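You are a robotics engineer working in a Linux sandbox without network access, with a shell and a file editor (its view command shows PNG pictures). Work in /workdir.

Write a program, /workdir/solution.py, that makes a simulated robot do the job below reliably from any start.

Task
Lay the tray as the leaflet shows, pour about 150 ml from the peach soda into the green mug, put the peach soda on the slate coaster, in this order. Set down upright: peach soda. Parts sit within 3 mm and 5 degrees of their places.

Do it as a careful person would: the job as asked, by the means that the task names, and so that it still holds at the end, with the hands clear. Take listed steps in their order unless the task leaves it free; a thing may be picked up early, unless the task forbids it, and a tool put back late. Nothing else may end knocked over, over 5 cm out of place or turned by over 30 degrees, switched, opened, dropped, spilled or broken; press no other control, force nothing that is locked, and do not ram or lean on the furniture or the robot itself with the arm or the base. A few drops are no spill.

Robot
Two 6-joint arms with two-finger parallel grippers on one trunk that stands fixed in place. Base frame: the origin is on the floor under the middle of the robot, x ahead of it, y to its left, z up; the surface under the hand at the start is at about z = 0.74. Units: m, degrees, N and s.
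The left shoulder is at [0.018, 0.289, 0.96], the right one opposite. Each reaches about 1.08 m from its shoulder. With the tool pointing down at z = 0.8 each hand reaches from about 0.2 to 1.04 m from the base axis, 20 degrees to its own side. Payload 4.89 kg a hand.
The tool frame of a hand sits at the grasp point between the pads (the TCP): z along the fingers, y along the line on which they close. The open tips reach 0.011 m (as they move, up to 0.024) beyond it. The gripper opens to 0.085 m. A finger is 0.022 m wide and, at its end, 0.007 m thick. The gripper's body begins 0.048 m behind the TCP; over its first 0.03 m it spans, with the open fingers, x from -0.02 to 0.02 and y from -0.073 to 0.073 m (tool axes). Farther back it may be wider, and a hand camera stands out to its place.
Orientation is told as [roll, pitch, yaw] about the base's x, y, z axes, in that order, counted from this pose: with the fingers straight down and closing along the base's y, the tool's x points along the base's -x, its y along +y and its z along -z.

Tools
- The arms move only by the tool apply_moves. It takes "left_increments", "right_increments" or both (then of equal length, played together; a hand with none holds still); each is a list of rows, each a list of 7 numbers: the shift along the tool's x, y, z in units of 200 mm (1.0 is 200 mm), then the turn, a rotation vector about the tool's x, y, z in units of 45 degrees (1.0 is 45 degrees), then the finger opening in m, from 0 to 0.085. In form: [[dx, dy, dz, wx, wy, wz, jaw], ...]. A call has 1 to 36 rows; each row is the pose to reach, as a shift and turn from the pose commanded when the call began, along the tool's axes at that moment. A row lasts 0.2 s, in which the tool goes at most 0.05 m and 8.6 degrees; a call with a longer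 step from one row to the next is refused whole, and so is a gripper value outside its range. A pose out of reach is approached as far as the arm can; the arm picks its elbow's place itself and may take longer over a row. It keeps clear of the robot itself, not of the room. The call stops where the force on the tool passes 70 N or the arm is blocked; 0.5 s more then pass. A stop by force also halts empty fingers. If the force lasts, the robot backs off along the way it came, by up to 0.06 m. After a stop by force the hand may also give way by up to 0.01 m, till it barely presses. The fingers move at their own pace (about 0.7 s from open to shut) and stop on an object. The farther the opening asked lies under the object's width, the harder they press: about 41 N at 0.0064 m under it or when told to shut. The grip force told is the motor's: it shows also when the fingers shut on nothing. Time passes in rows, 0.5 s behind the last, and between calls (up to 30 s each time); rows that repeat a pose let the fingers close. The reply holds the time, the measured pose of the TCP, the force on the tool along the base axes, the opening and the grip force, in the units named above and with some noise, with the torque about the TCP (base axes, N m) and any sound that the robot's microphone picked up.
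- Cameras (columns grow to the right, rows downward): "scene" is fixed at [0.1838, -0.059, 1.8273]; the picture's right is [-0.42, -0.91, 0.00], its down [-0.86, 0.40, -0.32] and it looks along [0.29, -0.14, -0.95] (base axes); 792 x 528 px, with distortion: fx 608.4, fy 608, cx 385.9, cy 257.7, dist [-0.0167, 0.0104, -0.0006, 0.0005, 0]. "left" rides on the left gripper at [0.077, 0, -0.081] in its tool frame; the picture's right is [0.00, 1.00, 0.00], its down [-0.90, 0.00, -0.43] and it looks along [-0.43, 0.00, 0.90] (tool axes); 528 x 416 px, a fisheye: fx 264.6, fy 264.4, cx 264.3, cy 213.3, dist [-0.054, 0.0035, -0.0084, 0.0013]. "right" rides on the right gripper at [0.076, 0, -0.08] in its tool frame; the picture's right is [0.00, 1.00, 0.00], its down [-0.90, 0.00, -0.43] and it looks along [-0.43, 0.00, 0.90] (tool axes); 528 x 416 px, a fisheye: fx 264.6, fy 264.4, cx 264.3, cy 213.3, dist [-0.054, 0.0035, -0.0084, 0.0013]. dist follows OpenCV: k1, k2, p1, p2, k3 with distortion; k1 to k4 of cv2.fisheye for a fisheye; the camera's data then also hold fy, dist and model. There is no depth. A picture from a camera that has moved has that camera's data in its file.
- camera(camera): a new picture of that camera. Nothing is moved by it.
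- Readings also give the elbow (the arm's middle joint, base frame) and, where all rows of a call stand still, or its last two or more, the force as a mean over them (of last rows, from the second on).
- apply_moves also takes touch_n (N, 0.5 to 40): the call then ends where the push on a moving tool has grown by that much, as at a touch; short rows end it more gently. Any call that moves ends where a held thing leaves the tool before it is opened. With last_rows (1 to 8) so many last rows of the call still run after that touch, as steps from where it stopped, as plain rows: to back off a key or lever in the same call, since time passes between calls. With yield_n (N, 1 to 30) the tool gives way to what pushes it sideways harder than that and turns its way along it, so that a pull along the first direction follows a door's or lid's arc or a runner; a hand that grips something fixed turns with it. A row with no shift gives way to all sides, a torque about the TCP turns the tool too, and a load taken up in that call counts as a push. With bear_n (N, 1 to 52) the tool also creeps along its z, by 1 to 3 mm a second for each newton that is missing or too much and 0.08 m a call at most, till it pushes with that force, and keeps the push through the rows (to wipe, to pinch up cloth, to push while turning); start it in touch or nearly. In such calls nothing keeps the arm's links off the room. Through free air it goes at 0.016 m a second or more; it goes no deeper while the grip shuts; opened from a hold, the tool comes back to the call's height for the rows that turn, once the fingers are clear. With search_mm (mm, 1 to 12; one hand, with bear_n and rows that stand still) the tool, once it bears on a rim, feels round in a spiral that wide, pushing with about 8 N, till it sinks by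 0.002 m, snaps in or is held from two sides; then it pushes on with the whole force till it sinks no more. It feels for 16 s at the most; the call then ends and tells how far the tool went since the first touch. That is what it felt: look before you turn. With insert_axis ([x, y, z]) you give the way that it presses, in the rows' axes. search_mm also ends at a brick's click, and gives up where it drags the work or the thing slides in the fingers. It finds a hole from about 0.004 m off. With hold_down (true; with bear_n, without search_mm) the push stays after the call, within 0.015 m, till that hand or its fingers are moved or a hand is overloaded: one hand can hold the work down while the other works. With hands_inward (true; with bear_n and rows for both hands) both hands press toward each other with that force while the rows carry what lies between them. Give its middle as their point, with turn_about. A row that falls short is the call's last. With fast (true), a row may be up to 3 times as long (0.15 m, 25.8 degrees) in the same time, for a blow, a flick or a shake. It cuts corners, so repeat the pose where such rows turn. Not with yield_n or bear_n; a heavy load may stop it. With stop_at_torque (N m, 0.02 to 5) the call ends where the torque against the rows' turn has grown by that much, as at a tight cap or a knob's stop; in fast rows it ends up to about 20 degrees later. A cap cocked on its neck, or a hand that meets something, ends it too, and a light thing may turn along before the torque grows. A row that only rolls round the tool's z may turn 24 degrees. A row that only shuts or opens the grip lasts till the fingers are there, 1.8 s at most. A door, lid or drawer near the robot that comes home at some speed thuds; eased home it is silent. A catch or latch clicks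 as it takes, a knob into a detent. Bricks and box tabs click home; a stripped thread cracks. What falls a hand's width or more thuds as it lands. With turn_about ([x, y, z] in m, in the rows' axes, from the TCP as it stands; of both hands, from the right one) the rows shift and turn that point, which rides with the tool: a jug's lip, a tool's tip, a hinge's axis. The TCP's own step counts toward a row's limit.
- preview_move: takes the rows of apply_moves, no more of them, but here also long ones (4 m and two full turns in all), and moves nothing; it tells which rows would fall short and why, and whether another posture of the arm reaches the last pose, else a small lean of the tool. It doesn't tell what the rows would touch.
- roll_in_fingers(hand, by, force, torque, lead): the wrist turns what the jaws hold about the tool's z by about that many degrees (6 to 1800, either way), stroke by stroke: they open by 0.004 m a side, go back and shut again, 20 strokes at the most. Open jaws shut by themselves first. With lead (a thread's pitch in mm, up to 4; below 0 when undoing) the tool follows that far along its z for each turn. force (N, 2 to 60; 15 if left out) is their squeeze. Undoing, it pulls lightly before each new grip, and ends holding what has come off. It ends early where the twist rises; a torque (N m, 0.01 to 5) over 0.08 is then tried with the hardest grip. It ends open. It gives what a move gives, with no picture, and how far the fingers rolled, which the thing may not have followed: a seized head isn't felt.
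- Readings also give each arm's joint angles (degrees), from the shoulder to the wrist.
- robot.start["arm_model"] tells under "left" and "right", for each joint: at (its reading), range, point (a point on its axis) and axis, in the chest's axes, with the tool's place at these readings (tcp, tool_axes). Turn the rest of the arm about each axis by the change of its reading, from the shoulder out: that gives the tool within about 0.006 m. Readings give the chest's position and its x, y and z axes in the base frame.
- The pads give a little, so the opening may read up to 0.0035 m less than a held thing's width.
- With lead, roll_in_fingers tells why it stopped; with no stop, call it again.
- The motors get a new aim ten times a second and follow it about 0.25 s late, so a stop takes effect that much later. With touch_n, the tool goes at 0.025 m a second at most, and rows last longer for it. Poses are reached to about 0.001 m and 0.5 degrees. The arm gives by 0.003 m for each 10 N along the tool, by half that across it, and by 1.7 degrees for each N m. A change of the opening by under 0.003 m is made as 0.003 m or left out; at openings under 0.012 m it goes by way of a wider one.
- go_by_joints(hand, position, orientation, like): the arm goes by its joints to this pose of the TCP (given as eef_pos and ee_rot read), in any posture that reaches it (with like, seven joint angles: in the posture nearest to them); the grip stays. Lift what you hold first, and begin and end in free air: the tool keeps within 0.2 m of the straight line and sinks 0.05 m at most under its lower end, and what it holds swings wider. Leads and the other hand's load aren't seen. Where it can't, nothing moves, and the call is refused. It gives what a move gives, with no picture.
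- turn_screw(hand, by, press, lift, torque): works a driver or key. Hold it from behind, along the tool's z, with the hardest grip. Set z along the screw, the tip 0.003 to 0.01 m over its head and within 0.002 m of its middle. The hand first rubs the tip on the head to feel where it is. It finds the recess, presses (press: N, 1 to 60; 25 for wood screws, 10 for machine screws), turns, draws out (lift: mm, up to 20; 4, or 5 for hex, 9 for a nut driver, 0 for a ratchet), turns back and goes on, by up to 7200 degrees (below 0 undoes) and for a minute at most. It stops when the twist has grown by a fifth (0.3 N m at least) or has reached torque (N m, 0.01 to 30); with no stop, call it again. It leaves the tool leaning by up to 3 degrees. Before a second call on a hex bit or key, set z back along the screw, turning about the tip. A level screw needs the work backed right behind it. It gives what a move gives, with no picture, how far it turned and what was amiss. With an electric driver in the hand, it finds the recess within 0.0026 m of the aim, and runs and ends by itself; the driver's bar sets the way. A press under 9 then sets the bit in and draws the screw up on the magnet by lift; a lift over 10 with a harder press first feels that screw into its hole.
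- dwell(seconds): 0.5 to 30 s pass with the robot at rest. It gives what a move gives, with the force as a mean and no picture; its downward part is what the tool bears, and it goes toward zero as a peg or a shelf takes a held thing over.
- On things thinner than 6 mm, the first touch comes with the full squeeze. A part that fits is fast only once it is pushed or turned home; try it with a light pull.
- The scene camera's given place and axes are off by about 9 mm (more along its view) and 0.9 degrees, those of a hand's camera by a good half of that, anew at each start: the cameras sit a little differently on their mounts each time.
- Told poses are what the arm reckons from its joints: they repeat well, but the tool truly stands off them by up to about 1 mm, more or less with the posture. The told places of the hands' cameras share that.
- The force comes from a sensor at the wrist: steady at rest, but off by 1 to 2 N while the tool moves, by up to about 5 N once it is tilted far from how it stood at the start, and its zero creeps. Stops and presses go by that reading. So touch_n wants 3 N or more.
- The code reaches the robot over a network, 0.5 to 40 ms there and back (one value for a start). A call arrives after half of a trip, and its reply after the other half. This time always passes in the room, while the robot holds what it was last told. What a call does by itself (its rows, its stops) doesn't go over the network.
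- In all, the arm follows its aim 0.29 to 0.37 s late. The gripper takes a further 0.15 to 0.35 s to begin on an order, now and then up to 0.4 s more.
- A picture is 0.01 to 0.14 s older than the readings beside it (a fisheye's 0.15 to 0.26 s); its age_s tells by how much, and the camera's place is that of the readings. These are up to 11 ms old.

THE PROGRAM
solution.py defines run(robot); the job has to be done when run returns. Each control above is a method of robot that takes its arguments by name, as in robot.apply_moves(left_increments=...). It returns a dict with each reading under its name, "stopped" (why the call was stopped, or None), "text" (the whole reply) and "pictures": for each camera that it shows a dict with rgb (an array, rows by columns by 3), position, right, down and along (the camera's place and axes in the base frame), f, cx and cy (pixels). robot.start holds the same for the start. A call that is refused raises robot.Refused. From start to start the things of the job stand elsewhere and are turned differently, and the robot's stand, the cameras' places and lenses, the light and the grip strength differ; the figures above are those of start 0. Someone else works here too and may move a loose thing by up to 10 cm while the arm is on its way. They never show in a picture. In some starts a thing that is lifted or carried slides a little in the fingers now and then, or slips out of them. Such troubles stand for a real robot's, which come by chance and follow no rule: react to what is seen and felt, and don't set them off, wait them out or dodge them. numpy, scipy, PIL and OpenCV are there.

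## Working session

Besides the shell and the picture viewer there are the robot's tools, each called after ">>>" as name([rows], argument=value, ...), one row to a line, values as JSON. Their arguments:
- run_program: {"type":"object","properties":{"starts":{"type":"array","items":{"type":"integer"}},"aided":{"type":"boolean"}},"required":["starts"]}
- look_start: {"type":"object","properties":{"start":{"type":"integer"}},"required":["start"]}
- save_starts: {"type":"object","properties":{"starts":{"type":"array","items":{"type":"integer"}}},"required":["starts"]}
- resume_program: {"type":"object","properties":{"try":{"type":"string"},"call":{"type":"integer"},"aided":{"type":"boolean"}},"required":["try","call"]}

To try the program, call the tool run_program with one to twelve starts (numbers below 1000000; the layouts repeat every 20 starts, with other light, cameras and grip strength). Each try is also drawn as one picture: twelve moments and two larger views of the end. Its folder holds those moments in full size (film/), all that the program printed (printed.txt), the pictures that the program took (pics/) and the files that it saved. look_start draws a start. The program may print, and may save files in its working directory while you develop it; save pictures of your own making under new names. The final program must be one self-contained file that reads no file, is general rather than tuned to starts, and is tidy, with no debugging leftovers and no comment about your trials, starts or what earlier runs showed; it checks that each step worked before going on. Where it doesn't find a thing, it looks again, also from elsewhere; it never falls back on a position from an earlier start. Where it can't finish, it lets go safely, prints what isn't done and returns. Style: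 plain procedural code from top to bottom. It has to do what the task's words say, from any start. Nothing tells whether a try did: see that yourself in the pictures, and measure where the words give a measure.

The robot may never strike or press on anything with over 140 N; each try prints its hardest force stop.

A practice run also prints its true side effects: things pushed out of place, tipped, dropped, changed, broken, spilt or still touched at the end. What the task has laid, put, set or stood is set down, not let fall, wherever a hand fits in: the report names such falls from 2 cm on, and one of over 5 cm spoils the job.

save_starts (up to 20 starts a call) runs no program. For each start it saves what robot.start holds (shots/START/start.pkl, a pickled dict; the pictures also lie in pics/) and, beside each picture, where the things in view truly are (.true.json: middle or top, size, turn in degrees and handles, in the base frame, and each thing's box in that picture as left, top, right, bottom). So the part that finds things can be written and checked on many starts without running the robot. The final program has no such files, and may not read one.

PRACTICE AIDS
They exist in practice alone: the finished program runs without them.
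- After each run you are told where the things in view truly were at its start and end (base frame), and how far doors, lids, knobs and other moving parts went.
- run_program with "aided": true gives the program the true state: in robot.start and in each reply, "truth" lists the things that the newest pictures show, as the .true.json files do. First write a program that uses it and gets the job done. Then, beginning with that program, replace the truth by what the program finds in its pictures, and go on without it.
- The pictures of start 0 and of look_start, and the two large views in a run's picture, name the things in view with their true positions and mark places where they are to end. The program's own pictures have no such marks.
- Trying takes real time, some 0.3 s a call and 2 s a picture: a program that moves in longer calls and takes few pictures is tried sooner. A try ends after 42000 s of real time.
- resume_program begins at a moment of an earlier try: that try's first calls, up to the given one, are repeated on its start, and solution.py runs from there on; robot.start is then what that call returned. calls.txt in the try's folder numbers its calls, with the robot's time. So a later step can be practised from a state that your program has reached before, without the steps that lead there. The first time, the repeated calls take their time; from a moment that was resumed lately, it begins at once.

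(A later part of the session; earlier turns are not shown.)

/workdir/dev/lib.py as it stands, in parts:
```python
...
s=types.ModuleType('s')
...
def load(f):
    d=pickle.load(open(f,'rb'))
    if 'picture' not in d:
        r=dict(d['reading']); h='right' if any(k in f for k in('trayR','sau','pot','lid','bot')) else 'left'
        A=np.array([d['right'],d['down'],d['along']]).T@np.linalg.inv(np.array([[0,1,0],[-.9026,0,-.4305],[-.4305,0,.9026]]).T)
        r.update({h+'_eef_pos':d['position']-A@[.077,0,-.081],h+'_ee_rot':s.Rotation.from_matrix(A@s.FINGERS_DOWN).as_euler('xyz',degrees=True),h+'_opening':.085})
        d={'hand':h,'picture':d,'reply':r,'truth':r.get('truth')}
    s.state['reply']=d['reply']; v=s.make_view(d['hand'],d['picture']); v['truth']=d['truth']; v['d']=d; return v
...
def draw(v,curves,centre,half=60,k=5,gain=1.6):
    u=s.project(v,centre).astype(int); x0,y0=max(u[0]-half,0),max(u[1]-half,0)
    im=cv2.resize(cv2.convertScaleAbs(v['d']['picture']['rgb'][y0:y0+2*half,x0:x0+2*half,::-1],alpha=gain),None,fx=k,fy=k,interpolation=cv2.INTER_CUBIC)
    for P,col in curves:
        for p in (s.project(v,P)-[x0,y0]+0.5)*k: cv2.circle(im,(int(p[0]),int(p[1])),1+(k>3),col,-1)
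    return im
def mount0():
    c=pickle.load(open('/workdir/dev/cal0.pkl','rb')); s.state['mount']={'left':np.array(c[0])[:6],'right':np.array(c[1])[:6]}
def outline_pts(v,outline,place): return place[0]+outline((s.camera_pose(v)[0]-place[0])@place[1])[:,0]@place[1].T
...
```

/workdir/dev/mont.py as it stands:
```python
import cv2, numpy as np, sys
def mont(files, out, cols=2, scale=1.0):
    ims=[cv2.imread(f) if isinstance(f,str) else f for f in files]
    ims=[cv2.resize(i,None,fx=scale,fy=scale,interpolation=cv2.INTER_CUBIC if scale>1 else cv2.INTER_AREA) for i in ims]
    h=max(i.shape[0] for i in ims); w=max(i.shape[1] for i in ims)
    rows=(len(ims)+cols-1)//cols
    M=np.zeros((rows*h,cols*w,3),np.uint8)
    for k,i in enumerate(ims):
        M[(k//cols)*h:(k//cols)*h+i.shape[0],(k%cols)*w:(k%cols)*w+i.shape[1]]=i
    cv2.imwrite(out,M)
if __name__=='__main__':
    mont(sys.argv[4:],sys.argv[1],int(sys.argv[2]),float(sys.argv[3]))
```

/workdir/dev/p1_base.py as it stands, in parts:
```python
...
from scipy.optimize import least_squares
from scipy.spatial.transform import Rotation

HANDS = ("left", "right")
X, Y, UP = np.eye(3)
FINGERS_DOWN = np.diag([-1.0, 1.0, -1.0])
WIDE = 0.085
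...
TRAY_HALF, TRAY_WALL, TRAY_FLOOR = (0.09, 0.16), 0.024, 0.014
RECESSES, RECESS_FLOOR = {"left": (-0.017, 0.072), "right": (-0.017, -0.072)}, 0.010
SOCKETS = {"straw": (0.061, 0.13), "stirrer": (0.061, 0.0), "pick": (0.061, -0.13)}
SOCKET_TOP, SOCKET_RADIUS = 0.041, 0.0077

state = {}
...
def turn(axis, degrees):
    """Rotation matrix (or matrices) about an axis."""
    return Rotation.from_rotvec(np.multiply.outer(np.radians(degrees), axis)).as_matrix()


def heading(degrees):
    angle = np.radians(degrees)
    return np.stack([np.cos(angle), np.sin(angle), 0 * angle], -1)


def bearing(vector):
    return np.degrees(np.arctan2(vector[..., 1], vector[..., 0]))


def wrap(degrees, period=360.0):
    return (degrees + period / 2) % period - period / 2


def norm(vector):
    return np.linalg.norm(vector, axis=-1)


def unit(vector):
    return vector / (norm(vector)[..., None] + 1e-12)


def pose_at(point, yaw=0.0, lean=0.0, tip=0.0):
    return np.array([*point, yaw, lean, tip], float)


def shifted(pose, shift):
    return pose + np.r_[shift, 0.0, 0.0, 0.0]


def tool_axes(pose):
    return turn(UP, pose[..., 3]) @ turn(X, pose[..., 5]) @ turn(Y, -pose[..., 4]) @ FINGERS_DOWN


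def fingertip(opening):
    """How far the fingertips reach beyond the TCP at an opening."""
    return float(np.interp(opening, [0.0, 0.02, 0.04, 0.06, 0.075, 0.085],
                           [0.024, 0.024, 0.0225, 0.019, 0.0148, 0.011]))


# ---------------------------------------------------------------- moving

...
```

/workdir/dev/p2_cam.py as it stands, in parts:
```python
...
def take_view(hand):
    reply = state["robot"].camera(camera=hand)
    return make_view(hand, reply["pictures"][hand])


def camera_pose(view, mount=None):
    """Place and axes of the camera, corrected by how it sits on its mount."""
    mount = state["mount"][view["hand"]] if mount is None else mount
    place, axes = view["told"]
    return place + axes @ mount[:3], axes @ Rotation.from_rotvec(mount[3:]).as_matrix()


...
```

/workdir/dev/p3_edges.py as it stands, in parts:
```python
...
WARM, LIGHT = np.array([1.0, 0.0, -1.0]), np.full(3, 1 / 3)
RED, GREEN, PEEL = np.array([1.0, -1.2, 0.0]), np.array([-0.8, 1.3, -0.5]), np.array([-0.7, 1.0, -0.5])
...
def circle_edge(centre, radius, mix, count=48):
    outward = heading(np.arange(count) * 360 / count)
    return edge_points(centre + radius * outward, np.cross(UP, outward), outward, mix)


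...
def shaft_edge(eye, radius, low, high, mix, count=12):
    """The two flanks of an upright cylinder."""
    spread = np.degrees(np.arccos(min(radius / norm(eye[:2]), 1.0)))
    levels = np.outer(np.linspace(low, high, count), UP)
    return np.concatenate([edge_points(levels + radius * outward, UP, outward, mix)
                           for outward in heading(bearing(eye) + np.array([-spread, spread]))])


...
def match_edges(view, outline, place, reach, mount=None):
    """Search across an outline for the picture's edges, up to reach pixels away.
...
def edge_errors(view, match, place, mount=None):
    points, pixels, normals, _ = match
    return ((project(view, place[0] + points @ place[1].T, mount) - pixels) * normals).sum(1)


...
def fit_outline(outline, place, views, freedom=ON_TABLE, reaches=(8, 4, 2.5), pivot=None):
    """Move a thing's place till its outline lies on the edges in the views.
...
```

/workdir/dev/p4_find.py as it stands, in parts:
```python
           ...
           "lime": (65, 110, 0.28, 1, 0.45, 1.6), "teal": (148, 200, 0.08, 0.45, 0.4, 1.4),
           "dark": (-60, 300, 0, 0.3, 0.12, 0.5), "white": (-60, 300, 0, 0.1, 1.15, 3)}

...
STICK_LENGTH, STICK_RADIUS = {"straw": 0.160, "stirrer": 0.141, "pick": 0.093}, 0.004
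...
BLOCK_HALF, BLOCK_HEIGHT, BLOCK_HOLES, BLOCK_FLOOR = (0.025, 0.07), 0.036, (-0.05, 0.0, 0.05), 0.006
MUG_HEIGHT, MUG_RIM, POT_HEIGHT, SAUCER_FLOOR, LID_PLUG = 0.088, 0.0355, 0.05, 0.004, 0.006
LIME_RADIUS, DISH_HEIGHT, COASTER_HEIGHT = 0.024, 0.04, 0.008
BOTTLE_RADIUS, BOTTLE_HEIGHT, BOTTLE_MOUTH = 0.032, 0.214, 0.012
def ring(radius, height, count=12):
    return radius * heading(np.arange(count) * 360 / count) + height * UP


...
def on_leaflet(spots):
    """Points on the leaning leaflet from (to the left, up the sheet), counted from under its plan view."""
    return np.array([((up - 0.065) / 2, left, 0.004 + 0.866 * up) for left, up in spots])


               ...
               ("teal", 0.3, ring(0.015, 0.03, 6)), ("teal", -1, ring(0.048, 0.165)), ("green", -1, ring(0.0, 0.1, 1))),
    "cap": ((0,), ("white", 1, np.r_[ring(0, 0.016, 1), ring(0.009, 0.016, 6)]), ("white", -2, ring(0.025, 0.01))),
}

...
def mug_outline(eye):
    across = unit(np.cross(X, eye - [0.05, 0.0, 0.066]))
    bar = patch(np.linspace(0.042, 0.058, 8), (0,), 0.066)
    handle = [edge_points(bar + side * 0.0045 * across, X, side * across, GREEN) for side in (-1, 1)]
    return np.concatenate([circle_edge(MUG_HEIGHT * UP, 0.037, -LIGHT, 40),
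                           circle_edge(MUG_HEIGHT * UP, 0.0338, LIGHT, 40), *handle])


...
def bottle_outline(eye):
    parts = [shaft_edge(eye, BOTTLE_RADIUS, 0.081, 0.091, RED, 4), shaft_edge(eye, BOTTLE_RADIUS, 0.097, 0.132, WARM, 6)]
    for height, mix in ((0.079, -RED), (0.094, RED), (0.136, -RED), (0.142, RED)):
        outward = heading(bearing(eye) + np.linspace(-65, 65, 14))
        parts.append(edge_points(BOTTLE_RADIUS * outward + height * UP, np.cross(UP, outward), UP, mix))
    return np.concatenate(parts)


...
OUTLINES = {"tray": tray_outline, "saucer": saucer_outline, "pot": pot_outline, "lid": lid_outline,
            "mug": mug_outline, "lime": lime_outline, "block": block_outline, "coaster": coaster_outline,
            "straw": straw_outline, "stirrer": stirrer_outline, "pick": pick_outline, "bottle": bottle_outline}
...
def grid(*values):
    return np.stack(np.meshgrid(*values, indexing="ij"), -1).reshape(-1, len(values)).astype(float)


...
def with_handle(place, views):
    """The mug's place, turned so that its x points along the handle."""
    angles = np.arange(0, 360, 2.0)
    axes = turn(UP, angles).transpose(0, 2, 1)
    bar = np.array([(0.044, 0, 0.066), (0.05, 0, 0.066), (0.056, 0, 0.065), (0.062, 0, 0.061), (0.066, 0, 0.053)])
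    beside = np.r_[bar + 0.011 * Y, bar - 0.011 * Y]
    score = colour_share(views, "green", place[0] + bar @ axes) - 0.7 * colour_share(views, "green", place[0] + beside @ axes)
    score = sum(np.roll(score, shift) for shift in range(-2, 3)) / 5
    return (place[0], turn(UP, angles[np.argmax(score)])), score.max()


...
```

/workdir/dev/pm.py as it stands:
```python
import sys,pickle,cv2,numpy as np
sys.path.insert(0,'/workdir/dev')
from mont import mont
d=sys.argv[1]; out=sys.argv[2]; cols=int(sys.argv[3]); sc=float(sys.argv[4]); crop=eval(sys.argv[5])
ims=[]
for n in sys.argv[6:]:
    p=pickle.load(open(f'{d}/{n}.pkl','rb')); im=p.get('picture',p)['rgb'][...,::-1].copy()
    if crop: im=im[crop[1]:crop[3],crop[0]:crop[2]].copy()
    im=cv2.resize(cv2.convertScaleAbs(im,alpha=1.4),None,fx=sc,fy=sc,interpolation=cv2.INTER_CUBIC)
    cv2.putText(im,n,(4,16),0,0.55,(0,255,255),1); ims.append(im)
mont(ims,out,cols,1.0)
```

View /workdir/dev/a.png

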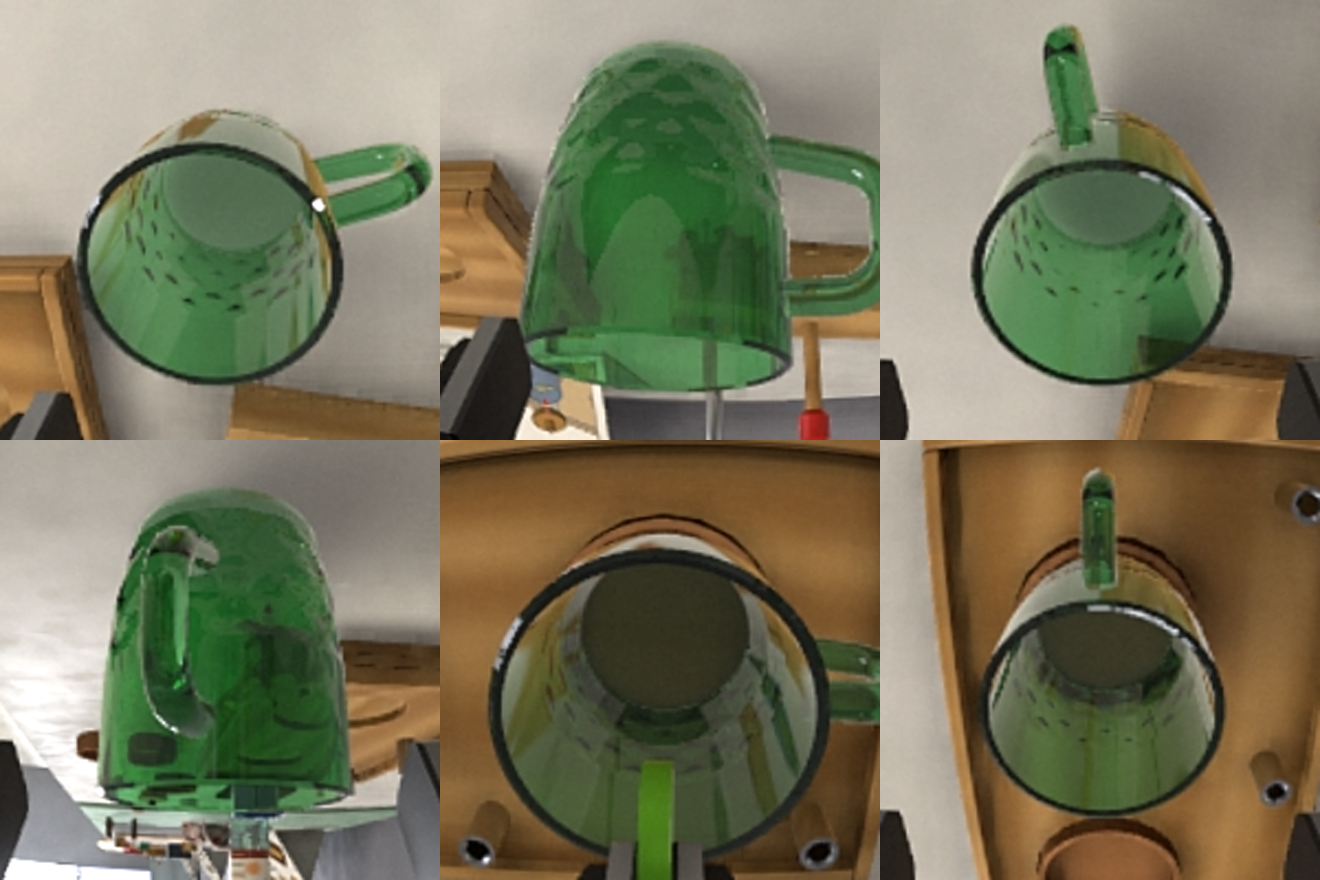

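```bash
cd /workdir/dev
cat > t_out.py <<'EOF'
from lib import *
mount0()
L=lambda n,d='007':load(f'../runs/{d}_start0/{n}.pkl')
o=np.array([-.001,.0013,0]); ims=[]
m2=np.array([.414,.201,.74])-.0175*s.heading(110)+o; R=s.turn(s.UP,110)
hp=np.array([(x,0,z) for x,z in((.04,.072),(.05,.072),(.06,.069),(.067,.06),(.0675,.045),(.066,.03),(.058,.023),(.045,.021),(.036,.021))])
for n in('mug1','mug2'): ims.append(draw(L(n,'004'),[(m2+hp@R.T,(0,0,255))],m2+R@[.04,0,.05],55,4))
b=np.array([.587,-.585,.74])
for n in('b_pre','b_high'):
    v=L(n,'008'); e=s.camera_pose(v)[0]-b; a=s.heading(s.bearing(e)+90)
    prof=np.array([b+sg*r*a+z*s.UP for sg in(-1,1) for r,z in((.032,.01),(.032,.05),(.032,.15),(.03,.16),(.026,.17),(.021,.18),(.015,.19),(.016,.196),(.013,.205),(.013,.214))])
    ims.append(draw(v,[(outline_pts(v,s.bottle_outline,(b,np.eye(3))),(0,255,0)),(prof,(0,0,255))],b+.15*s.UP,110,2))
v=L('b_shut','008'); ims.append(draw(v,[(outline_pts(v,s.bottle_outline,(b,np.eye(3))),(0,255,0))],b+.1*s.UP,110,2))
v=L('l60','008'); A=s.turn(s.UP,40)@s.turn(s.Y,60); p=np.array([.43,-.046,.873])+o-A[:,2]*.107
ims.append(draw(v,[(outline_pts(v,s.bottle_outline,(p,A)),(0,255,0)),(p+s.ring(.016,.196)@A.T,(0,0,255))],p+A[:,2]*.17,55,4))
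mont(ims,'a.png',3)
ims=[]
for k,c in(('straw',[.547,.196]),('stirrer',[.567,.294]),('pick',[.557,.245])):
    p=np.r_[c,.746]+o
    for n in('hover','shut'):
        v=L(f'{k}_{n}'); e=s.camera_pose(v)[0]-p
        ims.append(draw(v,[(outline_pts(v,s.OUTLINES[k],(p,np.eye(3))),(0,255,0)),(p+s.shaft_edge(e,.004,.03,.07,3)[:,0],(255,0,0))],p+s.STICK_LENGTH[k]*.75*s.UP,90,4)[:,250:470])
mont(ims,'b.png',6)
EOF
python3 t_out.py
```

```text
(no output)
```

View /workdir/dev/a.png

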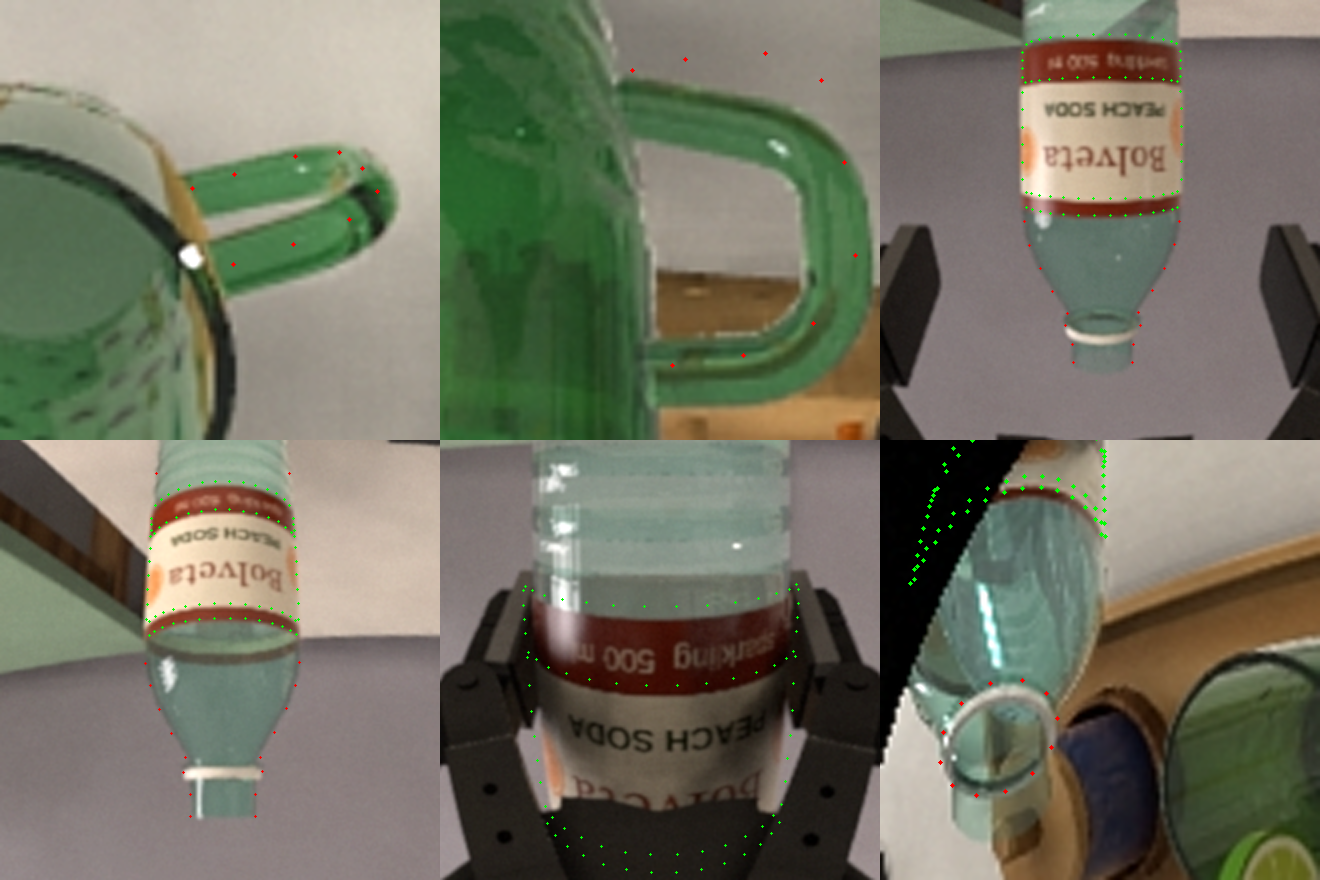

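View /workdir/dev/b.png

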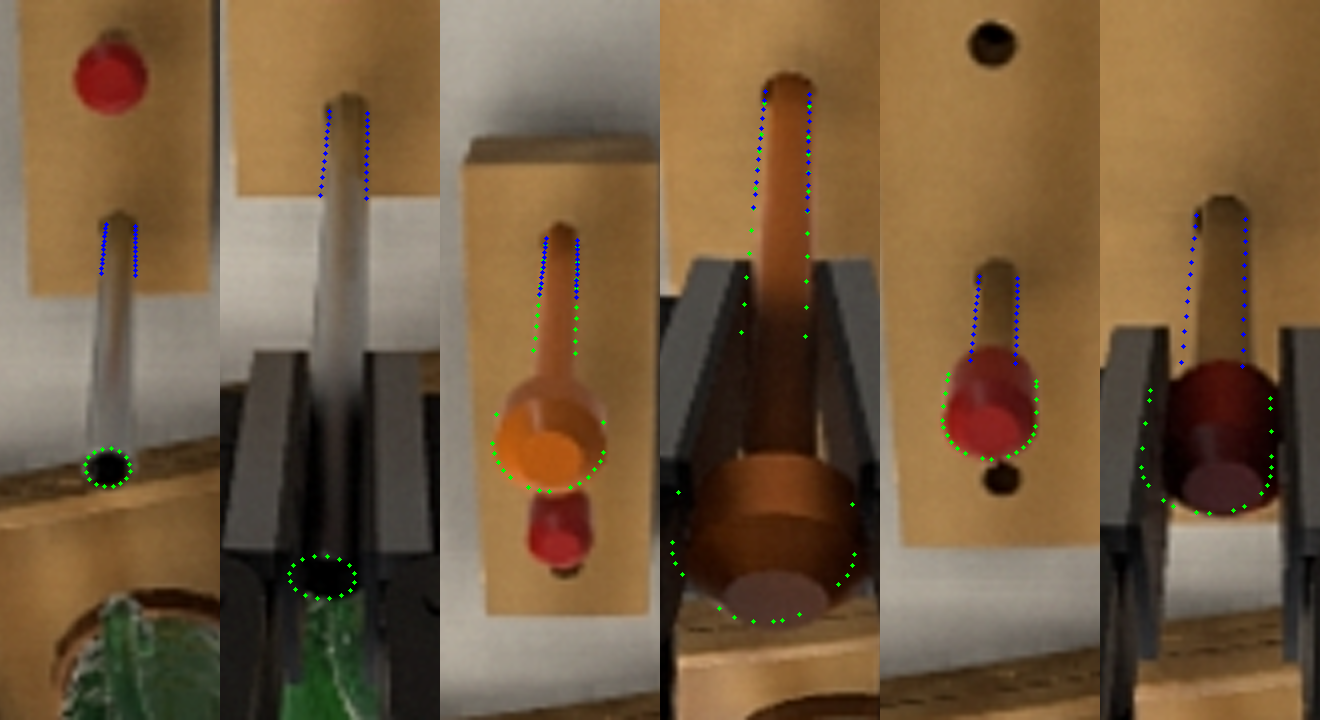

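```bash
cd /workdir/dev; python3 - <<'EOF'
import re
p=open('p1_base.py').read()
p=p.replace('''RECESS_FLOOR = {"left": (-0.017, 0.072), "right": (-0.017, -0.072)}, 0.010''','''RECESS_FLOOR = {"left saucer": (-0.017, 0.072), "right saucer": (-0.017, -0.072)}, 0.009''')
p=p.replace('SOCKET_TOP, SOCKET_RADIUS = 0.041, 0.0077','SOCKET_TOP, SOCKET_FLOOR, SOCKET_RADIUS = 0.041, 0.015, 0.0077')
p=p.replace('''HANDS = ("left", "right")
''','''HANDS, SIDE, OTHER = ("left", "right"), {"left": 1.0, "right": -1.0}, {"left": "right", "right": "left"}
ARM_BASE, UPPER_ARM, FOREARM = np.array([0.06, 0.42, 0.96]), 0.425, 0.392
WRIST_ASIDE, WRIST_LINK, HAND_LENGTH = 0.1333, 0.0997, 0.242
''')
a=p.index('# ---------------------------------------------------------------- moving')
p=p[:a]+'''def pose_of(point, axes):
    yaw, tip, pitch = Rotation.from_matrix(axes @ FINGERS_DOWN).as_euler("ZXY", degrees=True)
    return pose_at(point, yaw, -pitch, tip)


def combined(outer, inner):
    """A place is a point and axes. This is the place that inner, given in outer's axes, has in the room."""
    return outer[0] + outer[1] @ inner[0], outer[1] @ inner[1]


def relative(outer, place):
    return (place[0] - outer[0]) @ outer[1], outer[1].T @ place[1]


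def tilt_of(place):
    return np.degrees(np.arccos(np.clip(place[1][2, 2], -1, 1)))


def arm_base(hand):
    return ARM_BASE * [1, SIDE[hand], 1]


def arm_heading(hand, wrist):
    """The direction in which the arm points when its wrist is at a place."""
    out = (wrist - arm_base(hand))[..., :2]
    return bearing(out) + SIDE[hand] * np.degrees(np.arcsin(np.minimum(WRIST_ASIDE / norm(out), 1)))


# ---------------------------------------------------------------- moving

def reading(hand, name):
    return np.array(state["reply"][f"{hand}_{name}"], float)


def measured(hand):
    angles = reading(hand, "ee_rot")
    return reading(hand, "eef_pos"), Rotation.from_euler("xyz", angles, degrees=True).as_matrix() @ FINGERS_DOWN


def current_pose(hand):
    point, axes = measured(hand)
    pose, facing = pose_of(point, axes), arm_heading(hand, point - HAND_LENGTH * axes[:, 2])
    pose[3] = facing + wrap(pose[3] - facing)
    return pose


def sample_path(corners, step, swing, eased=False):
    """Poses along straight legs, no farther apart than step (m) and swing (degrees)."""
    poses = []
    for a, b in zip(corners[:-1], corners[1:]):
        rows = max(norm(b[:3] - a[:3]) / step, norm(b[3:] - a[3:]) / swing)
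        if rows < 1e-6:
            continue
        count = int(np.ceil(rows * np.pi / 2 + 1 if eased else rows))
        part = np.arange(1, count + 1) / count
        poses.extend(a + np.outer((1 - np.cos(np.pi * part)) / 2 if eased else part, b - a))
    return np.array(poses or [corners[-1]])


def move(hand, corners, step=0.04, swing=7.5, rest=0, eased=False, **options):
    """Go through the poses in straight legs. Returns why the move was stopped, or None."""
    poses = sample_path([current_pose(hand), *corners], step, swing, eased)
    goals = list(zip(poses[:, :3], tool_axes(poses)))
    goals += goals[-1:] * rest
    while goals:
        start, rows, last = measured(hand), [], np.zeros(6)
        while goals and len(rows) < 36:
            point, axes = relative(start, goals[0])
            aim = np.r_[point, Rotation.from_matrix(axes).as_rotvec(degrees=True)]
            if rows and norm(aim[3:]) > 150:
                break
            excess = max(norm(aim[:3] - last[:3]) / 0.049, norm(aim[3:] - last[3:]) / 8.5, 1.0)
            last = last + (aim - last) / excess
            rows.append([*map(float, last[:3] / 0.2), *map(float, last[3:] / 45), state["jaw"][hand]])
            if excess == 1.0 or len(rows) == 36:
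                goals.pop(0)
        state["reply"] = state["robot"].apply_moves(**{f"{hand}_increments": rows}, **options)
        if state["reply"]["stopped"]:
            return state["reply"]["stopped"]
    return None


def go(hand, corners, **options):
    """A move that has to arrive."""
    stopped = move(hand, corners, **options)
    if stopped or norm(measured(hand)[0] - corners[-1][:3]) > 0.008:
        raise RuntimeError(f"the {hand} hand did not get where it was sent ({stopped or 'out of reach'})")


def set_jaw(hand, opening):
    state["jaw"][hand] = float(np.clip(opening, 0.0, WIDE))
    rows = [[0.0] * 6 + [state["jaw"][hand]]] * 2
    state["reply"] = state["robot"].apply_moves(**{f"{hand}_increments": rows})
    return float(reading(hand, "opening"))


'''
open('p1_base.py','w').write(p)
p=open('p4_find.py').read()
p=p.replace('''0.088, 0.0355, 0.05, 0.004, 0.006''','''0.088, 0.035, 0.05, 0.004, 0.008''')
p=p.replace('eye - [0.05, 0.0, 0.066]','eye - [0.05, 0.0, 0.073]').replace('np.linspace(0.042, 0.058, 8), (0,), 0.066)','np.linspace(0.042, 0.058, 8), (0,), 0.073)')
p=p.replace('[(0.044, 0, 0.066), (0.05, 0, 0.066), (0.056, 0, 0.065), (0.062, 0, 0.061), (0.066, 0, 0.053)]','[(0.045, 0, 0.073), (0.053, 0, 0.073), (0.061, 0, 0.07), (0.066, 0, 0.06), (0.066, 0, 0.045)]')
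p=p.replace('0.081, 0.091, RED, 4), shaft_edge(eye, BOTTLE_RADIUS, 0.097, 0.132','0.083, 0.093, RED, 4), shaft_edge(eye, BOTTLE_RADIUS, 0.1, 0.134')
p=p.replace('((0.079, -RED), (0.094, RED), (0.136, -RED), (0.142, RED))','((0.0805, -RED), (0.095, -LIGHT), (0.1378, LIGHT), (0.144, RED))')
p=p.replace('''    "cap": ((0,), ("white", 1, np.r_[ring(0, 0.016, 1), ring(0.009, 0.016, 6)]), ("white", -2, ring(0.025, 0.01))),\n''','')
p=p.replace(''', "white": (-60, 300, 0, 0.1, 1.15, 3)''','')
open('p4_find.py','w').write(p)
EOF
cat > p5_arm.py <<'EOF'
# ---------------------------------------------------------------- reach and clearance

# Upright cylinders (x, y, radius, top) that cover each thing.
POSTS = {
    "tray": [*((x, y, 0.005, TRAY_WALL) for x in (-0.086, 0.086) for y in np.linspace(-0.156, 0.156, 27)),
             *((x, y, 0.005, TRAY_WALL) for y in (-0.156, 0.156) for x in np.linspace(-0.074, 0.074, 13)),
             *((x, y, SOCKET_RADIUS, SOCKET_TOP) for x, y in SOCKETS.values())],
    "leaflet": [(x, y, 0.018, z) for x, y, z in on_leaflet(grid(np.linspace(-0.05, 0.35, 14), np.linspace(0.03, 0.3, 8)))],
    "saucer": [(0, 0, 0.039, 0.016)], "pot": [(0, 0, 0.031, POT_HEIGHT)], "dish": [(0, 0, 0.073, DISH_HEIGHT)],
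    "lid": [(0, 0, 0.031, 0.014), (0, 0, 0.008, 0.032)], "coaster": [(0, 0, 0.07, COASTER_HEIGHT)],
    "mug": [(0, 0, 0.037, MUG_HEIGHT), (0.047, 0, 0.009, 0.078), (0.063, 0, 0.009, 0.078)],
    "lime": [(x, 0, 0.006, LIME_RADIUS) for x in np.linspace(-0.018, 0.018, 5)],
    "block": [(0, y, 0.03, BLOCK_HEIGHT) for y in np.linspace(-0.048, 0.048, 5)],
    "straw": [(0, 0, 0.005, STICK_LENGTH["straw"])], "stirrer": [(0, 0, 0.01, STICK_LENGTH["stirrer"])],
    "pick": [(0, 0, 0.008, STICK_LENGTH["pick"])], "bottle": [(0, 0, BOTTLE_RADIUS, 0.175), (0, 0, 0.017, BOTTLE_HEIGHT)],
}


def kind_of(name):
    return name.split()[-1]


def arm_joints(hand, poses):
    """For each pose: the elbow, the forearm's end, the two wrist joints and the arm's heading."""
    base, along = arm_base(hand), tool_axes(poses)[:, :, 2]
    wrist = poses[:, :3] - HAND_LENGTH * along
    facing = arm_heading(hand, wrist)
    left = heading(facing + 90)
    knuckle = wrist - WRIST_LINK * unit(np.cross(along, left))
    end = knuckle + SIDE[hand] * WRIST_ASIDE * left
    span, forward = norm(end - base)[:, None], unit(end - base)
    part = np.minimum((span ** 2 + UPPER_ARM ** 2 - FOREARM ** 2) / (2 * span), UPPER_ARM)
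    elbow = base + part * forward + np.sqrt(UPPER_ARM ** 2 - part ** 2) * np.cross(forward, left)
    return elbow, end, knuckle, wrist, facing


def slack(hand, poses):
    """How far (m) each pose lies within what the arm can reach; negative where it lies outside."""
    _, end, knuckle, wrist, facing = arm_joints(hand, poses)
    out = end - arm_base(hand)
    bend = norm(np.cross(tool_axes(poses)[:, :, 2], heading(facing + 90)))
    return np.min([0.805 - norm(out), norm(out) - 0.23, (out * heading(facing)).sum(1) - 0.17,
                   np.minimum(wrist[:, 0], knuckle[:, 0]) - 0.22, 0.2 * (bend - 0.35),
                   0.002 * (167 - 0.6 * np.abs(poses[:, 4]) - np.abs(poses[:, 3] - facing))], 0)


def hand_balls(opening):
    """Balls (x, y, z, radius) that cover the gripper and its camera, in the tool's axes."""
    half, tip = opening / 2, fingertip(opening)
    finger = np.array([(-0.007, half + 0.0035, tip - 0.004, 0.005), (0.007, half + 0.0035, tip - 0.004, 0.005),
                       (0, half + 0.004, tip - 0.022, 0.012), (0, half + 0.012, tip - 0.045, 0.016),
                       (0, 0.03 + 0.55 * half, -0.066, 0.022), (0, 0.018, -0.07, 0.025), (0, 0.04, -0.095, 0.025)])
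    body = [(0, 0, -0.115, 0.043), (0, 0, -0.155, 0.042), (0, 0, -0.195, 0.045),
            (0.082, 0, -0.093, 0.028), (0.055, 0, -0.12, 0.025)]
    return np.r_[finger, finger * [1, -1, 1, 1], body]


def load_balls(hand):
    """Small balls on the outside of what a hand holds, in the tool's axes."""
    if hand not in state["load"]:
        return np.zeros((0, 4))
    name, (point, axes) = state["load"][hand]
    spots = np.concatenate([ring(radius, height, 6) + [x, y, 0] for x, y, radius, top in POSTS[kind_of(name)]
                            for height in np.linspace(-top if name == "lime" else 0, top, 2 + int(top / 0.05))])
    return np.c_[point + spots @ axes.T, np.full(len(spots), 0.002)]


def arm_balls(hand, poses, tool_balls):
    """Centres (for each pose) and radii of balls that cover the tool and the arm up to the elbow."""
    elbow, end, knuckle, wrist, _ = arm_joints(hand, poses)
    links = [wrist, knuckle, (knuckle + end) / 2, *(end + part * (elbow - end) for part in np.linspace(0, 1, 6))]
    tool = poses[:, None, :3] + tool_balls[:, :3] @ tool_axes(poses).transpose(0, 2, 1)
    return np.concatenate([tool, np.stack(links, 1)], 1), np.r_[tool_balls[:, 3], [0.06] * 4, [0.052] * 4, 0.08]


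def posts_in_room(ignoring):
    held = [name for name, _ in state["load"].values()]
    posts = [np.zeros((1, 4))]
    for name, (point, axes) in state["things"].items():
        if name not in ignoring and name not in held:
            own = np.array(POSTS[kind_of(name)], float)
            posts.append(np.c_[point + own[:, [0, 1, 3]] @ axes.T, own[:, 2]])
    return np.concatenate(posts)


def clearance(hand, poses, tool_balls, ignoring=(), other_poses=None):
    """For each pose, the gap (m) between the arm and the things or the other arm."""
    centres, radii = arm_balls(hand, poses, tool_balls)
    spots, posts = centres.reshape(-1, 3), posts_in_room(ignoring)
    aside, above = cdist(spots[:, :2], posts[:, :2]) - posts[:, 3], spots[:, 2:] - posts[:, 2]
    gaps = np.sqrt((np.maximum(aside, 0) ** 2 + np.maximum(above, 0) ** 2).min(1))
    other = OTHER[hand]
    other_poses = current_pose(other)[None] if other_poses is None else other_poses
    others, sizes = arm_balls(other, other_poses, np.r_[hand_balls(state["jaw"][other]), load_balls(other)])
    apart = (cdist(spots, others.reshape(-1, 3)) - np.tile(sizes, len(others))).min(1)
    return (np.minimum(gaps, apart - 0.02).reshape(len(poses), -1) - radii).min(1)


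def awkwardness(hand, poses, opening, ignoring, rise):
    """How ill each pose suits for work, with the way to it from rise away. From 100 on it can't be done."""
    stages = [poses + np.c_[part * np.broadcast_to(rise, (len(poses), 3)), np.zeros((len(poses), 3))]
              for part in (0.0, 0.5, 1.0)]
    room = np.min([clearance(hand, stage, hand_balls(opening), ignoring) for stage in stages], 0)
    reach = np.min([slack(hand, stage) for stage in stages], 0)
    twist = np.abs(poses[:, 3] - arm_joints(hand, poses)[4])
    return (np.interp(room, [0.0, 0.001, 0.012, 0.04], [100, 20, 3, 0])
            + np.interp(reach, [0.0, 0.001, 0.012, 0.04], [100, 4, 0.5, 0]) + twist / 120)


def facing_poses(hand, poses):
    """The same poses, with their yaws counted as the wrist can turn."""
    facing = arm_joints(hand, poses)[4]
    return np.c_[poses[:, :3], facing + wrap(poses[:, 3] - facing), poses[:, 4:]]


def raised_to(hand, pose, level):
    """A pose lifted to a level, and drawn in or pushed out as far as the arm's reach needs it."""
    outward = unit((pose[:3] - arm_base(hand)) * [1, 1, 0])
    poses = np.array([shifted(pose, max(level - pose[2], 0.0) * UP + out * outward)
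                      for out in sorted(np.arange(-12, 13) / 100, key=abs)])
    return poses[np.argmax(slack(hand, poses) > min(slack(hand, pose[None])[0], 0.002) - 0.002)]


def route(hand, start, goal):
    """Corners of the lowest clear way up, across and down to a goal."""
    balls = np.r_[hand_balls(WIDE if hand not in state["load"] else state["jaw"][hand]), load_balls(hand)]
    least = min(slack(hand, np.array([start, goal])).min(), 0.0) - 0.003
    best, best_room = None, 0.003
    for level in max(start[2], goal[2]) + np.arange(0.0, 0.36, 0.02):
        up, over = raised_to(hand, start, level), raised_to(hand, goal, level)
        for via in ([], [shifted((up + over) / 2, -0.08 * X)], [shifted((up + over) / 2, 0.1 * X)]):
            across = np.r_[up[None], sample_path([up, *via, over], 0.02, 8)]
            if slack(hand, across).min() < least:
                continue
            room = clearance(hand, across, balls).min()
            if room > 0.025:
                return [up, *via, over, goal]
            if room > best_room:
                best, best_room = [up, *via, over, goal], room
    if best is None:
        raise RuntimeError(f"there is no clear way for the {hand} hand")
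    return best


def travel(hand, goal, **options):
    go(hand, route(hand, current_pose(hand), goal), **options)


def parking(hand):
    return pose_at([0.42, 0.5 * SIDE[hand], 1.1], 20 * SIDE[hand])


def park(hand):
    if norm(measured(hand)[0] - parking(hand)[:3]) > 0.02:
        travel(hand, parking(hand))


def look_from(hand, pose):
    travel(hand, pose, rest=3)
    return take_view(hand)


EOF
sed -i 's/^from scipy.spatial.transform import Rotation/from scipy.spatial.distance import cdist\nfrom scipy.spatial.transform import Rotation/' p1_base.py
cat > t_hand.py <<'EOF'
from lib import *
mount0()
L=lambda n,d='007':load(f'../runs/{d}_start0/{n}.pkl')
NM={'sauA':'cork saucer','sauB':'cork saucer','mug':'green mug','pot':'olive pot','lime':'lime slice','lid':'olive pot lid','straw':'steel straw','stirrer':'stirrer','pick':'olive pick','b':'peach soda'}
def tplace(v,n):
    t=min([t for t in v['truth'] if t['name']==n],key=lambda t:s.norm(t['centre']-v['tool'][0])); c=np.array(t['centre'])
    if n=='green mug': c-=.0175*s.heading(t['yaw'])
    if n!='lime slice': c[2]=t['foot_top_z'][0]
    return c,s.turn(s.UP,t['yaw'])
for tag,n in NM.items():
    k={'sauA':'saucer','sauB':'saucer','b':'bottle'}.get(tag,tag)
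    for st in(('hover','shut','over','touch','done') if tag!='b' else ('high','pre','shut','lift','done')):
        v=L(f'{tag}_{st}','008' if tag=='b' else '007'); p=tplace(v,n); A=v['tool'][1]; fr=s.ON_TABLE; piv=None
        if st in('shut','over','touch','lift'):
            fr=np.array([np.r_[.003*A[:,0],0,0,0],np.r_[.001*A[:,1],0,0,0],np.r_[.003*A[:,2],0,0,0],np.r_[0,0,0,.05*A[:,1]],np.r_[0,0,0,.05*s.UP*(k=='mug')]]).T; piv=v['tool'][0]
        f,q=s.fit_outline(s.OUTLINES[k],p,[v],fr,pivot=piv)
        line=f"{tag:8}{st:6} d_tool {(f[0]-p[0])@A*1000} tilt {np.degrees(f[1][:,2]@np.cross(A[:,1],s.UP)):.1f} yaw {s.wrap(s.bearing(f[1][:,0])-s.bearing(p[1][:,0])):.1f} q {q:.2f} n {s.match_edges(v,s.OUTLINES[k],f,2)[3]}"
        if st in('over','done') and tag!='b':
            t0=(np.array([.54,-.05,.74]),np.eye(3)); t,q=s.fit_outline(s.tray_outline,t0,[v]); line+=f"   tray {(t[0]-t0[0])[:2]*1000} {s.bearing(t[1][:,0]):.2f} q {q:.2f}"
        print(line)
EOF
python3 t_hand.py
```

```text
sauA    hover  d_tool [1.11 0.21 0.  ] tilt 0.0 yaw 0.0 q 0.76 n 51
sauA    shut   d_tool [ 1.54  0.32 -1.06] tilt -0.3 yaw 0.0 q 0.94 n 36
sauA    over   d_tool [ 1.06  0.2  -1.38] tilt -0.4 yaw 0.0 q 0.86 n 36   tray [-0.2   0.38] -0.06 q 0.82
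sauA    touch  d_tool [ 0.89 -0.2  -0.83] tilt -0.5 yaw 0.0 q 0.72 n 36
sauA    done   d_tool [ 0.67 -0.22  0.  ] tilt 0.0 yaw -0.0 q 0.86 n 51   tray [-0.55  0.33] -0.02 q 0.94
sauB    hover  d_tool [ 0.43 -0.11  0.  ] tilt 0.0 yaw -0.0 q 0.88 n 51
sauB    shut   d_tool [ 0.93  0.01 -0.98] tilt -0.2 yaw -0.0 q 1.00 n 36
sauB    over   d_tool [ 0.93  0.63 -1.11] tilt -0.2 yaw -0.0 q 0.86 n 36   tray [-0.25  0.53] -0.06 q 0.76
sauB    touch  d_tool [ 0.74 -0.02 -1.15] tilt -0.4 yaw -0.0 q 0.75 n 36
sauB    done   d_tool [ 0.51 -0.16  0.  ] tilt 0.0 yaw 0.0 q 0.88 n 52   tray [-0.32  0.23] 0.01 q 0.94
mug     hover  d_tool [ 1.44 -0.89  0.  ] tilt 0.0 yaw 0.3 q 0.92 n 96
mug     shut   d_tool [ 2.01 -0.08 -0.17] tilt 0.2 yaw 0.5 q 0.75 n 65
mug     over   d_tool [ 1.72  0.04 -0.16] tilt 0.4 yaw 0.8 q 0.78 n 67   tray [-0.73  1.19] 0.09 q 0.80
mug     touch  d_tool [0.64 0.08 0.58] tilt -0.1 yaw 0.1 q 0.58 n 67
mug     done   d_tool [ 1.28 -0.15 -0.  ] tilt 0.0 yaw 0.6 q 0.79 n 96   tray [-0.73  1.05] 0.06 q 0.95
pot     hover  d_tool [0.43 0.02 0.  ] tilt 0.0 yaw 0.0 q 0.98 n 50
pot     shut   d_tool [ 0.45  0.34 -0.41] tilt -0.4 yaw 0.0 q 1.00 n 31
pot     over   d_tool [ 0.49 -0.   -0.1 ] tilt -0.4 yaw 0.0 q 1.00 n 30   tray [0.07 0.42] -0.06 q 0.40
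pot     touch  d_tool [-0.5   0.13 -0.35] tilt -0.8 yaw 0.0 q 0.83 n 30
pot     done   d_tool [0.21 0.04 0.  ] tilt 0.0 yaw 0.0 q 1.00 n 50   tray [-0.48  0.45] -0.07 q 0.74
lime    hover  d_tool [0.43 0.92 0.  ] tilt 0.0 yaw 0.0 q 0.93 n 40
lime    shut   d_tool [-0.68  0.82  2.02] tilt -0.2 yaw -0.0 q 1.00 n 17
lime    over   d_tool [-0.44  0.93  1.54] tilt -0.2 yaw -0.0 q 1.00 n 17   tray [-1.33  1.11] -0.01 q 0.98
lime    touch  d_tool [-0.44  1.14  1.19] tilt -0.2 yaw -0.0 q 1.00 n 17
lime    done   d_tool [-0.28  1.07  0.  ] tilt 0.0 yaw 0.1 q 0.90 n 40   tray [-1.15  1.08] 0.05 q 0.99
lid     hover  d_tool [-0.71  0.04  0.  ] tilt 0.0 yaw 2.2 q 1.00 n 30
lid     shut   d_tool [-0.75 -0.45  0.01] tilt -0.3 yaw 0.0 q 1.00 n 12
lid     over   d_tool [-0.22  0.05 -0.11] tilt -0.1 yaw 0.0 q 0.25 n 12   tray [-0.38  0.18] -0.03 q 0.68
lid     touch  d_tool [-1.   -0.32  0.17] tilt -0.4 yaw 0.0 q 0.08 n 10
lid     done   d_tool [ 0.18 -0.11 -0.  ] tilt 0.0 yaw 16.0 q 0.50 n 30   tray [-0.62  0.06] -0.07 q 0.67
straw   hover  d_tool [ 0.6  -1.16 -0.  ] tilt 0.0 yaw -13.5 q 0.94 n 16
straw   shut   d_tool [ 2.19 -0.29  0.56] tilt 0.8 yaw -0.0 q 0.33 n 4
straw   over   d_tool [ 2.24 -0.26  0.74] tilt 0.7 yaw -0.0 q 0.33 n 4   tray [-1.57  1.43] -0.08 q 0.81
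straw   touch  d_tool [ 1.52 -0.22  0.91] tilt 0.3 yaw 0.0 q 0.25 n 5
straw   done   d_tool [ 0.79 -0.65  0.  ] tilt 0.0 yaw 17.3 q 1.00 n 16   tray [-1.59  1.8 ] -0.03 q 0.92
stirrer hover  d_tool [ 0.47 -1.27  0.01] tilt 0.0 yaw -12.0 q 0.80 n 40
stirrer shut   d_tool [-5.17 -0.5  -0.15] tilt -1.6 yaw -0.0 q 0.57 n 30
stirrer over   d_tool [ 0.76 -0.58  1.54] tilt 0.2 yaw 0.0 q 0.60 n 30   tray [-1.07  1.2 ] 0.01 q 0.75
stirrer touch  d_tool [-1.73 -0.64  1.31] tilt -0.6 yaw -0.0 q 0.80 n 30
stirrer done   d_tool [ 2.42 -1.18  0.01] tilt 0.0 yaw -11.0 q 0.53 n 40   tray [-1.26  1.17] -0.01 q 0.85
pick    hover  d_tool [ 0.86 -1.15 -0.01] tilt 0.0 yaw 12.1 q 1.00 n 22
pick    shut   d_tool [-0.36  0.22 -0.2 ] tilt -0.0 yaw -0.0 q 0.17 n 3
pick    over   d_tool [ 1.02 -0.21  0.76] tilt 0.1 yaw 0.0 q 0.42 n 5   tray [-1.01  1.24] 0.04 q 0.90
pick    touch  d_tool [0.84 0.2  0.6 ] tilt 0.2 yaw 0.0 q 0.33 n 4
pick    done   d_tool [ 2.06 -1.89  0.01] tilt 0.0 yaw 11.4 q 0.95 n 22   tray [-1.06  1.52] 0.02 q 0.82
b       high   d_tool [-0.23 -0.02  0.51] tilt 0.0 yaw -0.0 q 0.78 n 76
b       pre    d_tool [-1.17 -0.47  2.49] tilt 0.0 yaw -0.1 q 0.71 n 76
b       shut   d_tool [ 0.77  0.15 -1.99] tilt 0.9 yaw 0.0 q 1.00 n 14
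b       lift   d_tool [ 0.96  0.29 -1.84] tilt 0.8 yaw -0.0 q 1.00 n 15
b       done   d_tool [-0.53 -1.01  1.15] tilt 0.0 yaw -0.3 q 0.67 n 76
```

```bash
cd /workdir/dev; ls p*.py
cat > t_tune.py <<'EOF'
from lib import *
from scipy.optimize import least_squares
mount0()
L=lambda n,d='007':load(f'../runs/{d}_start0/{n}.pkl')
def tune(views,c,circles):
    x=np.r_[c[:2],np.ravel([k[:2] for k in circles])]
    def ol(i,x):
        def f(e):
            r,z=x[2+2*i:4+2*i]; E=s.circle_edge(z*s.UP,r,circles[i][2]); return E[E[:,2]@e<r] if circles[i][3]=='rim' else E[E[:,2]@e>0.02]
        return f
    for reach in(5,3,2):
        M=[(i,v,s.match_edges(v,ol(i,x),(np.r_[x[:2],c[2]],np.eye(3)),reach)) for v in views for i in range(len(circles))]
        err=lambda x:np.concatenate([s.edge_errors(v,(s.unit(k[0]*[1,1,0])*x[2+2*i]+x[3+2*i]*s.UP,*k[1:]),(np.r_[x[:2],c[2]],np.eye(3))) for i,v,k in M])
        x=least_squares(err,x,loss='cauchy',f_scale=0.4,x_scale=1e-3).x
    print(x*1000,np.mean(abs(err(x))<.7))
import pickle
for n in('sau0','pot0','lid1'): print([ (t['name'],t['centre']) for t in L(n,'004')['truth'] if n[:3] in t['name']], L(n,'004')['tool'][0])
tune([L(f'sau{k}','004') for k in range(4)]+[L('sauA_hover'),L('sauA_shut')],[.383,-.147,.74],[(.039,.016,s.CORK,'rim'),(.035,.016,-s.LIGHT,'in')])
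tune([L(f'sau{k}','004') for k in range(4)]+[L('sauB_hover'),L('sauB_shut')],[.43,-.349,.74],[(.039,.016,s.CORK,'rim'),(.035,.016,-s.LIGHT,'in')])
tune([L('lid_hover'),L('lid_shut'),L('sauB_hover'),L('sauB_shut')],[.404,-.49,.74],[(.031,.012,s.WARM,'rim')])
EOF
python3 t_tune.py; python3 pm.py ../runs/004_start0 a.png 4 2 "(180,120,350,290)" lid1 lid2 lid3 lime3
```

```text
p1_base.py
p2_cam.py
p3_edges.py
p4_find.py
p5_arm.py
pm.py
[('cork saucer', [0.383, -0.147, 0.748]), ('cork saucer', [0.43, -0.349, 0.748])] [ 0.43 -0.15  0.81]
[('olive pot', [0.54, -0.302, 0.765]), ('olive pot lid', [0.404, -0.49, 0.756])] [ 0.59 -0.3   0.83]
[('olive pot lid', [0.381, -0.428, 0.756])] [ 0.43 -0.49  0.84]Traceback (most recent call last):
  File "/workdir/dev/t_tune.py", line 18, in <module>
    tune([L(f'sau{k}','004') for k in range(4)]+[L('sauA_hover'),L('sauA_shut')],[.383,-.147,.74],[(.039,.016,s.CORK,'rim'),(.035,.016,-s.LIGHT,'in')])
    ~~~~^^^^^^^^^^^^^^^^^^^^^^^^^^^^^^^^^^^^^^^^^^^^^^^^^^^^^^^^^^^^^^^^^^^^^^^^^^^^^^^^^^^^^^^^^^^^^^^^^^^^^^^^^^^^^^^^^^^^^^^^^^^^^^^^^^^^^^^^^^^^^^^
  File "/workdir/dev/t_tune.py", line 12, in tune
    M=[(i,v,s.match_edges(v,ol(i,x),(np.r_[x[:2],c[2]],np.eye(3)),reach)) for v in views for i in range(len(circles))]
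            ~~~~~~~~~~~~~^^^^^^^^^^^^^^^^^^^^^^^^^^^^^^^^^^^^^^^^^^^^^^^
  File "sol", line 302, in match_edges
  File "sol", line 217, in sample
cv2.error: OpenCV(4.12.0) /io/opencv/modules/imgproc/src/imgwarp.cpp:1703: error: (-215:Assertion failed) !_map1.empty() in function 'remap'
```

View /workdir/dev/a.png

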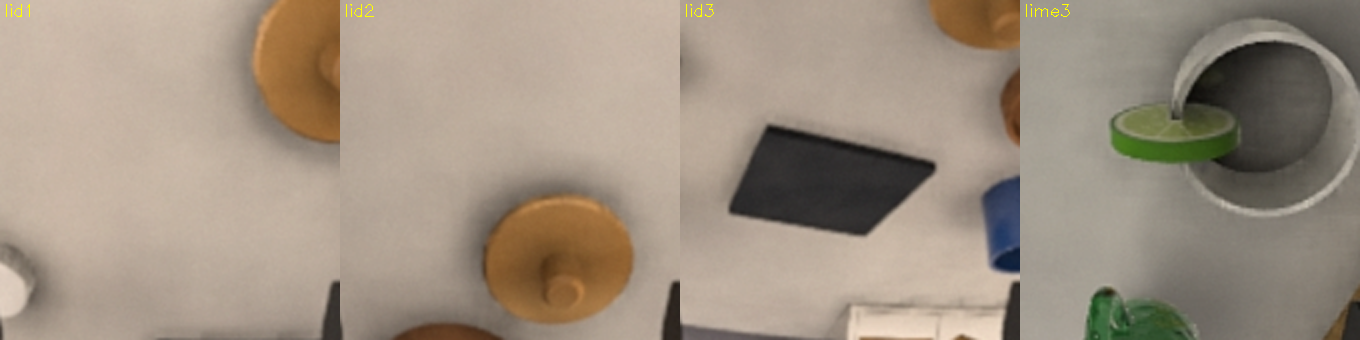

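```bash
cd /workdir/dev; sed -i 's/else E\[E\[:,2\]@e>0.02\]/else E[E[:,2]@e>=min(0.02,(E[:,2]@e).max())]/' t_tune.py; python3 t_tune.py | tail -3
```

```text
[ 382.67 -147.     39.01   16.31   35.76   15.8 ] 0.8767123287671232
[ 430.05 -349.06   39.11   16.13   35.54   16.02] 0.9154228855721394
[ 404.76 -490.07   30.67   12.39] 0.9230769230769231
```

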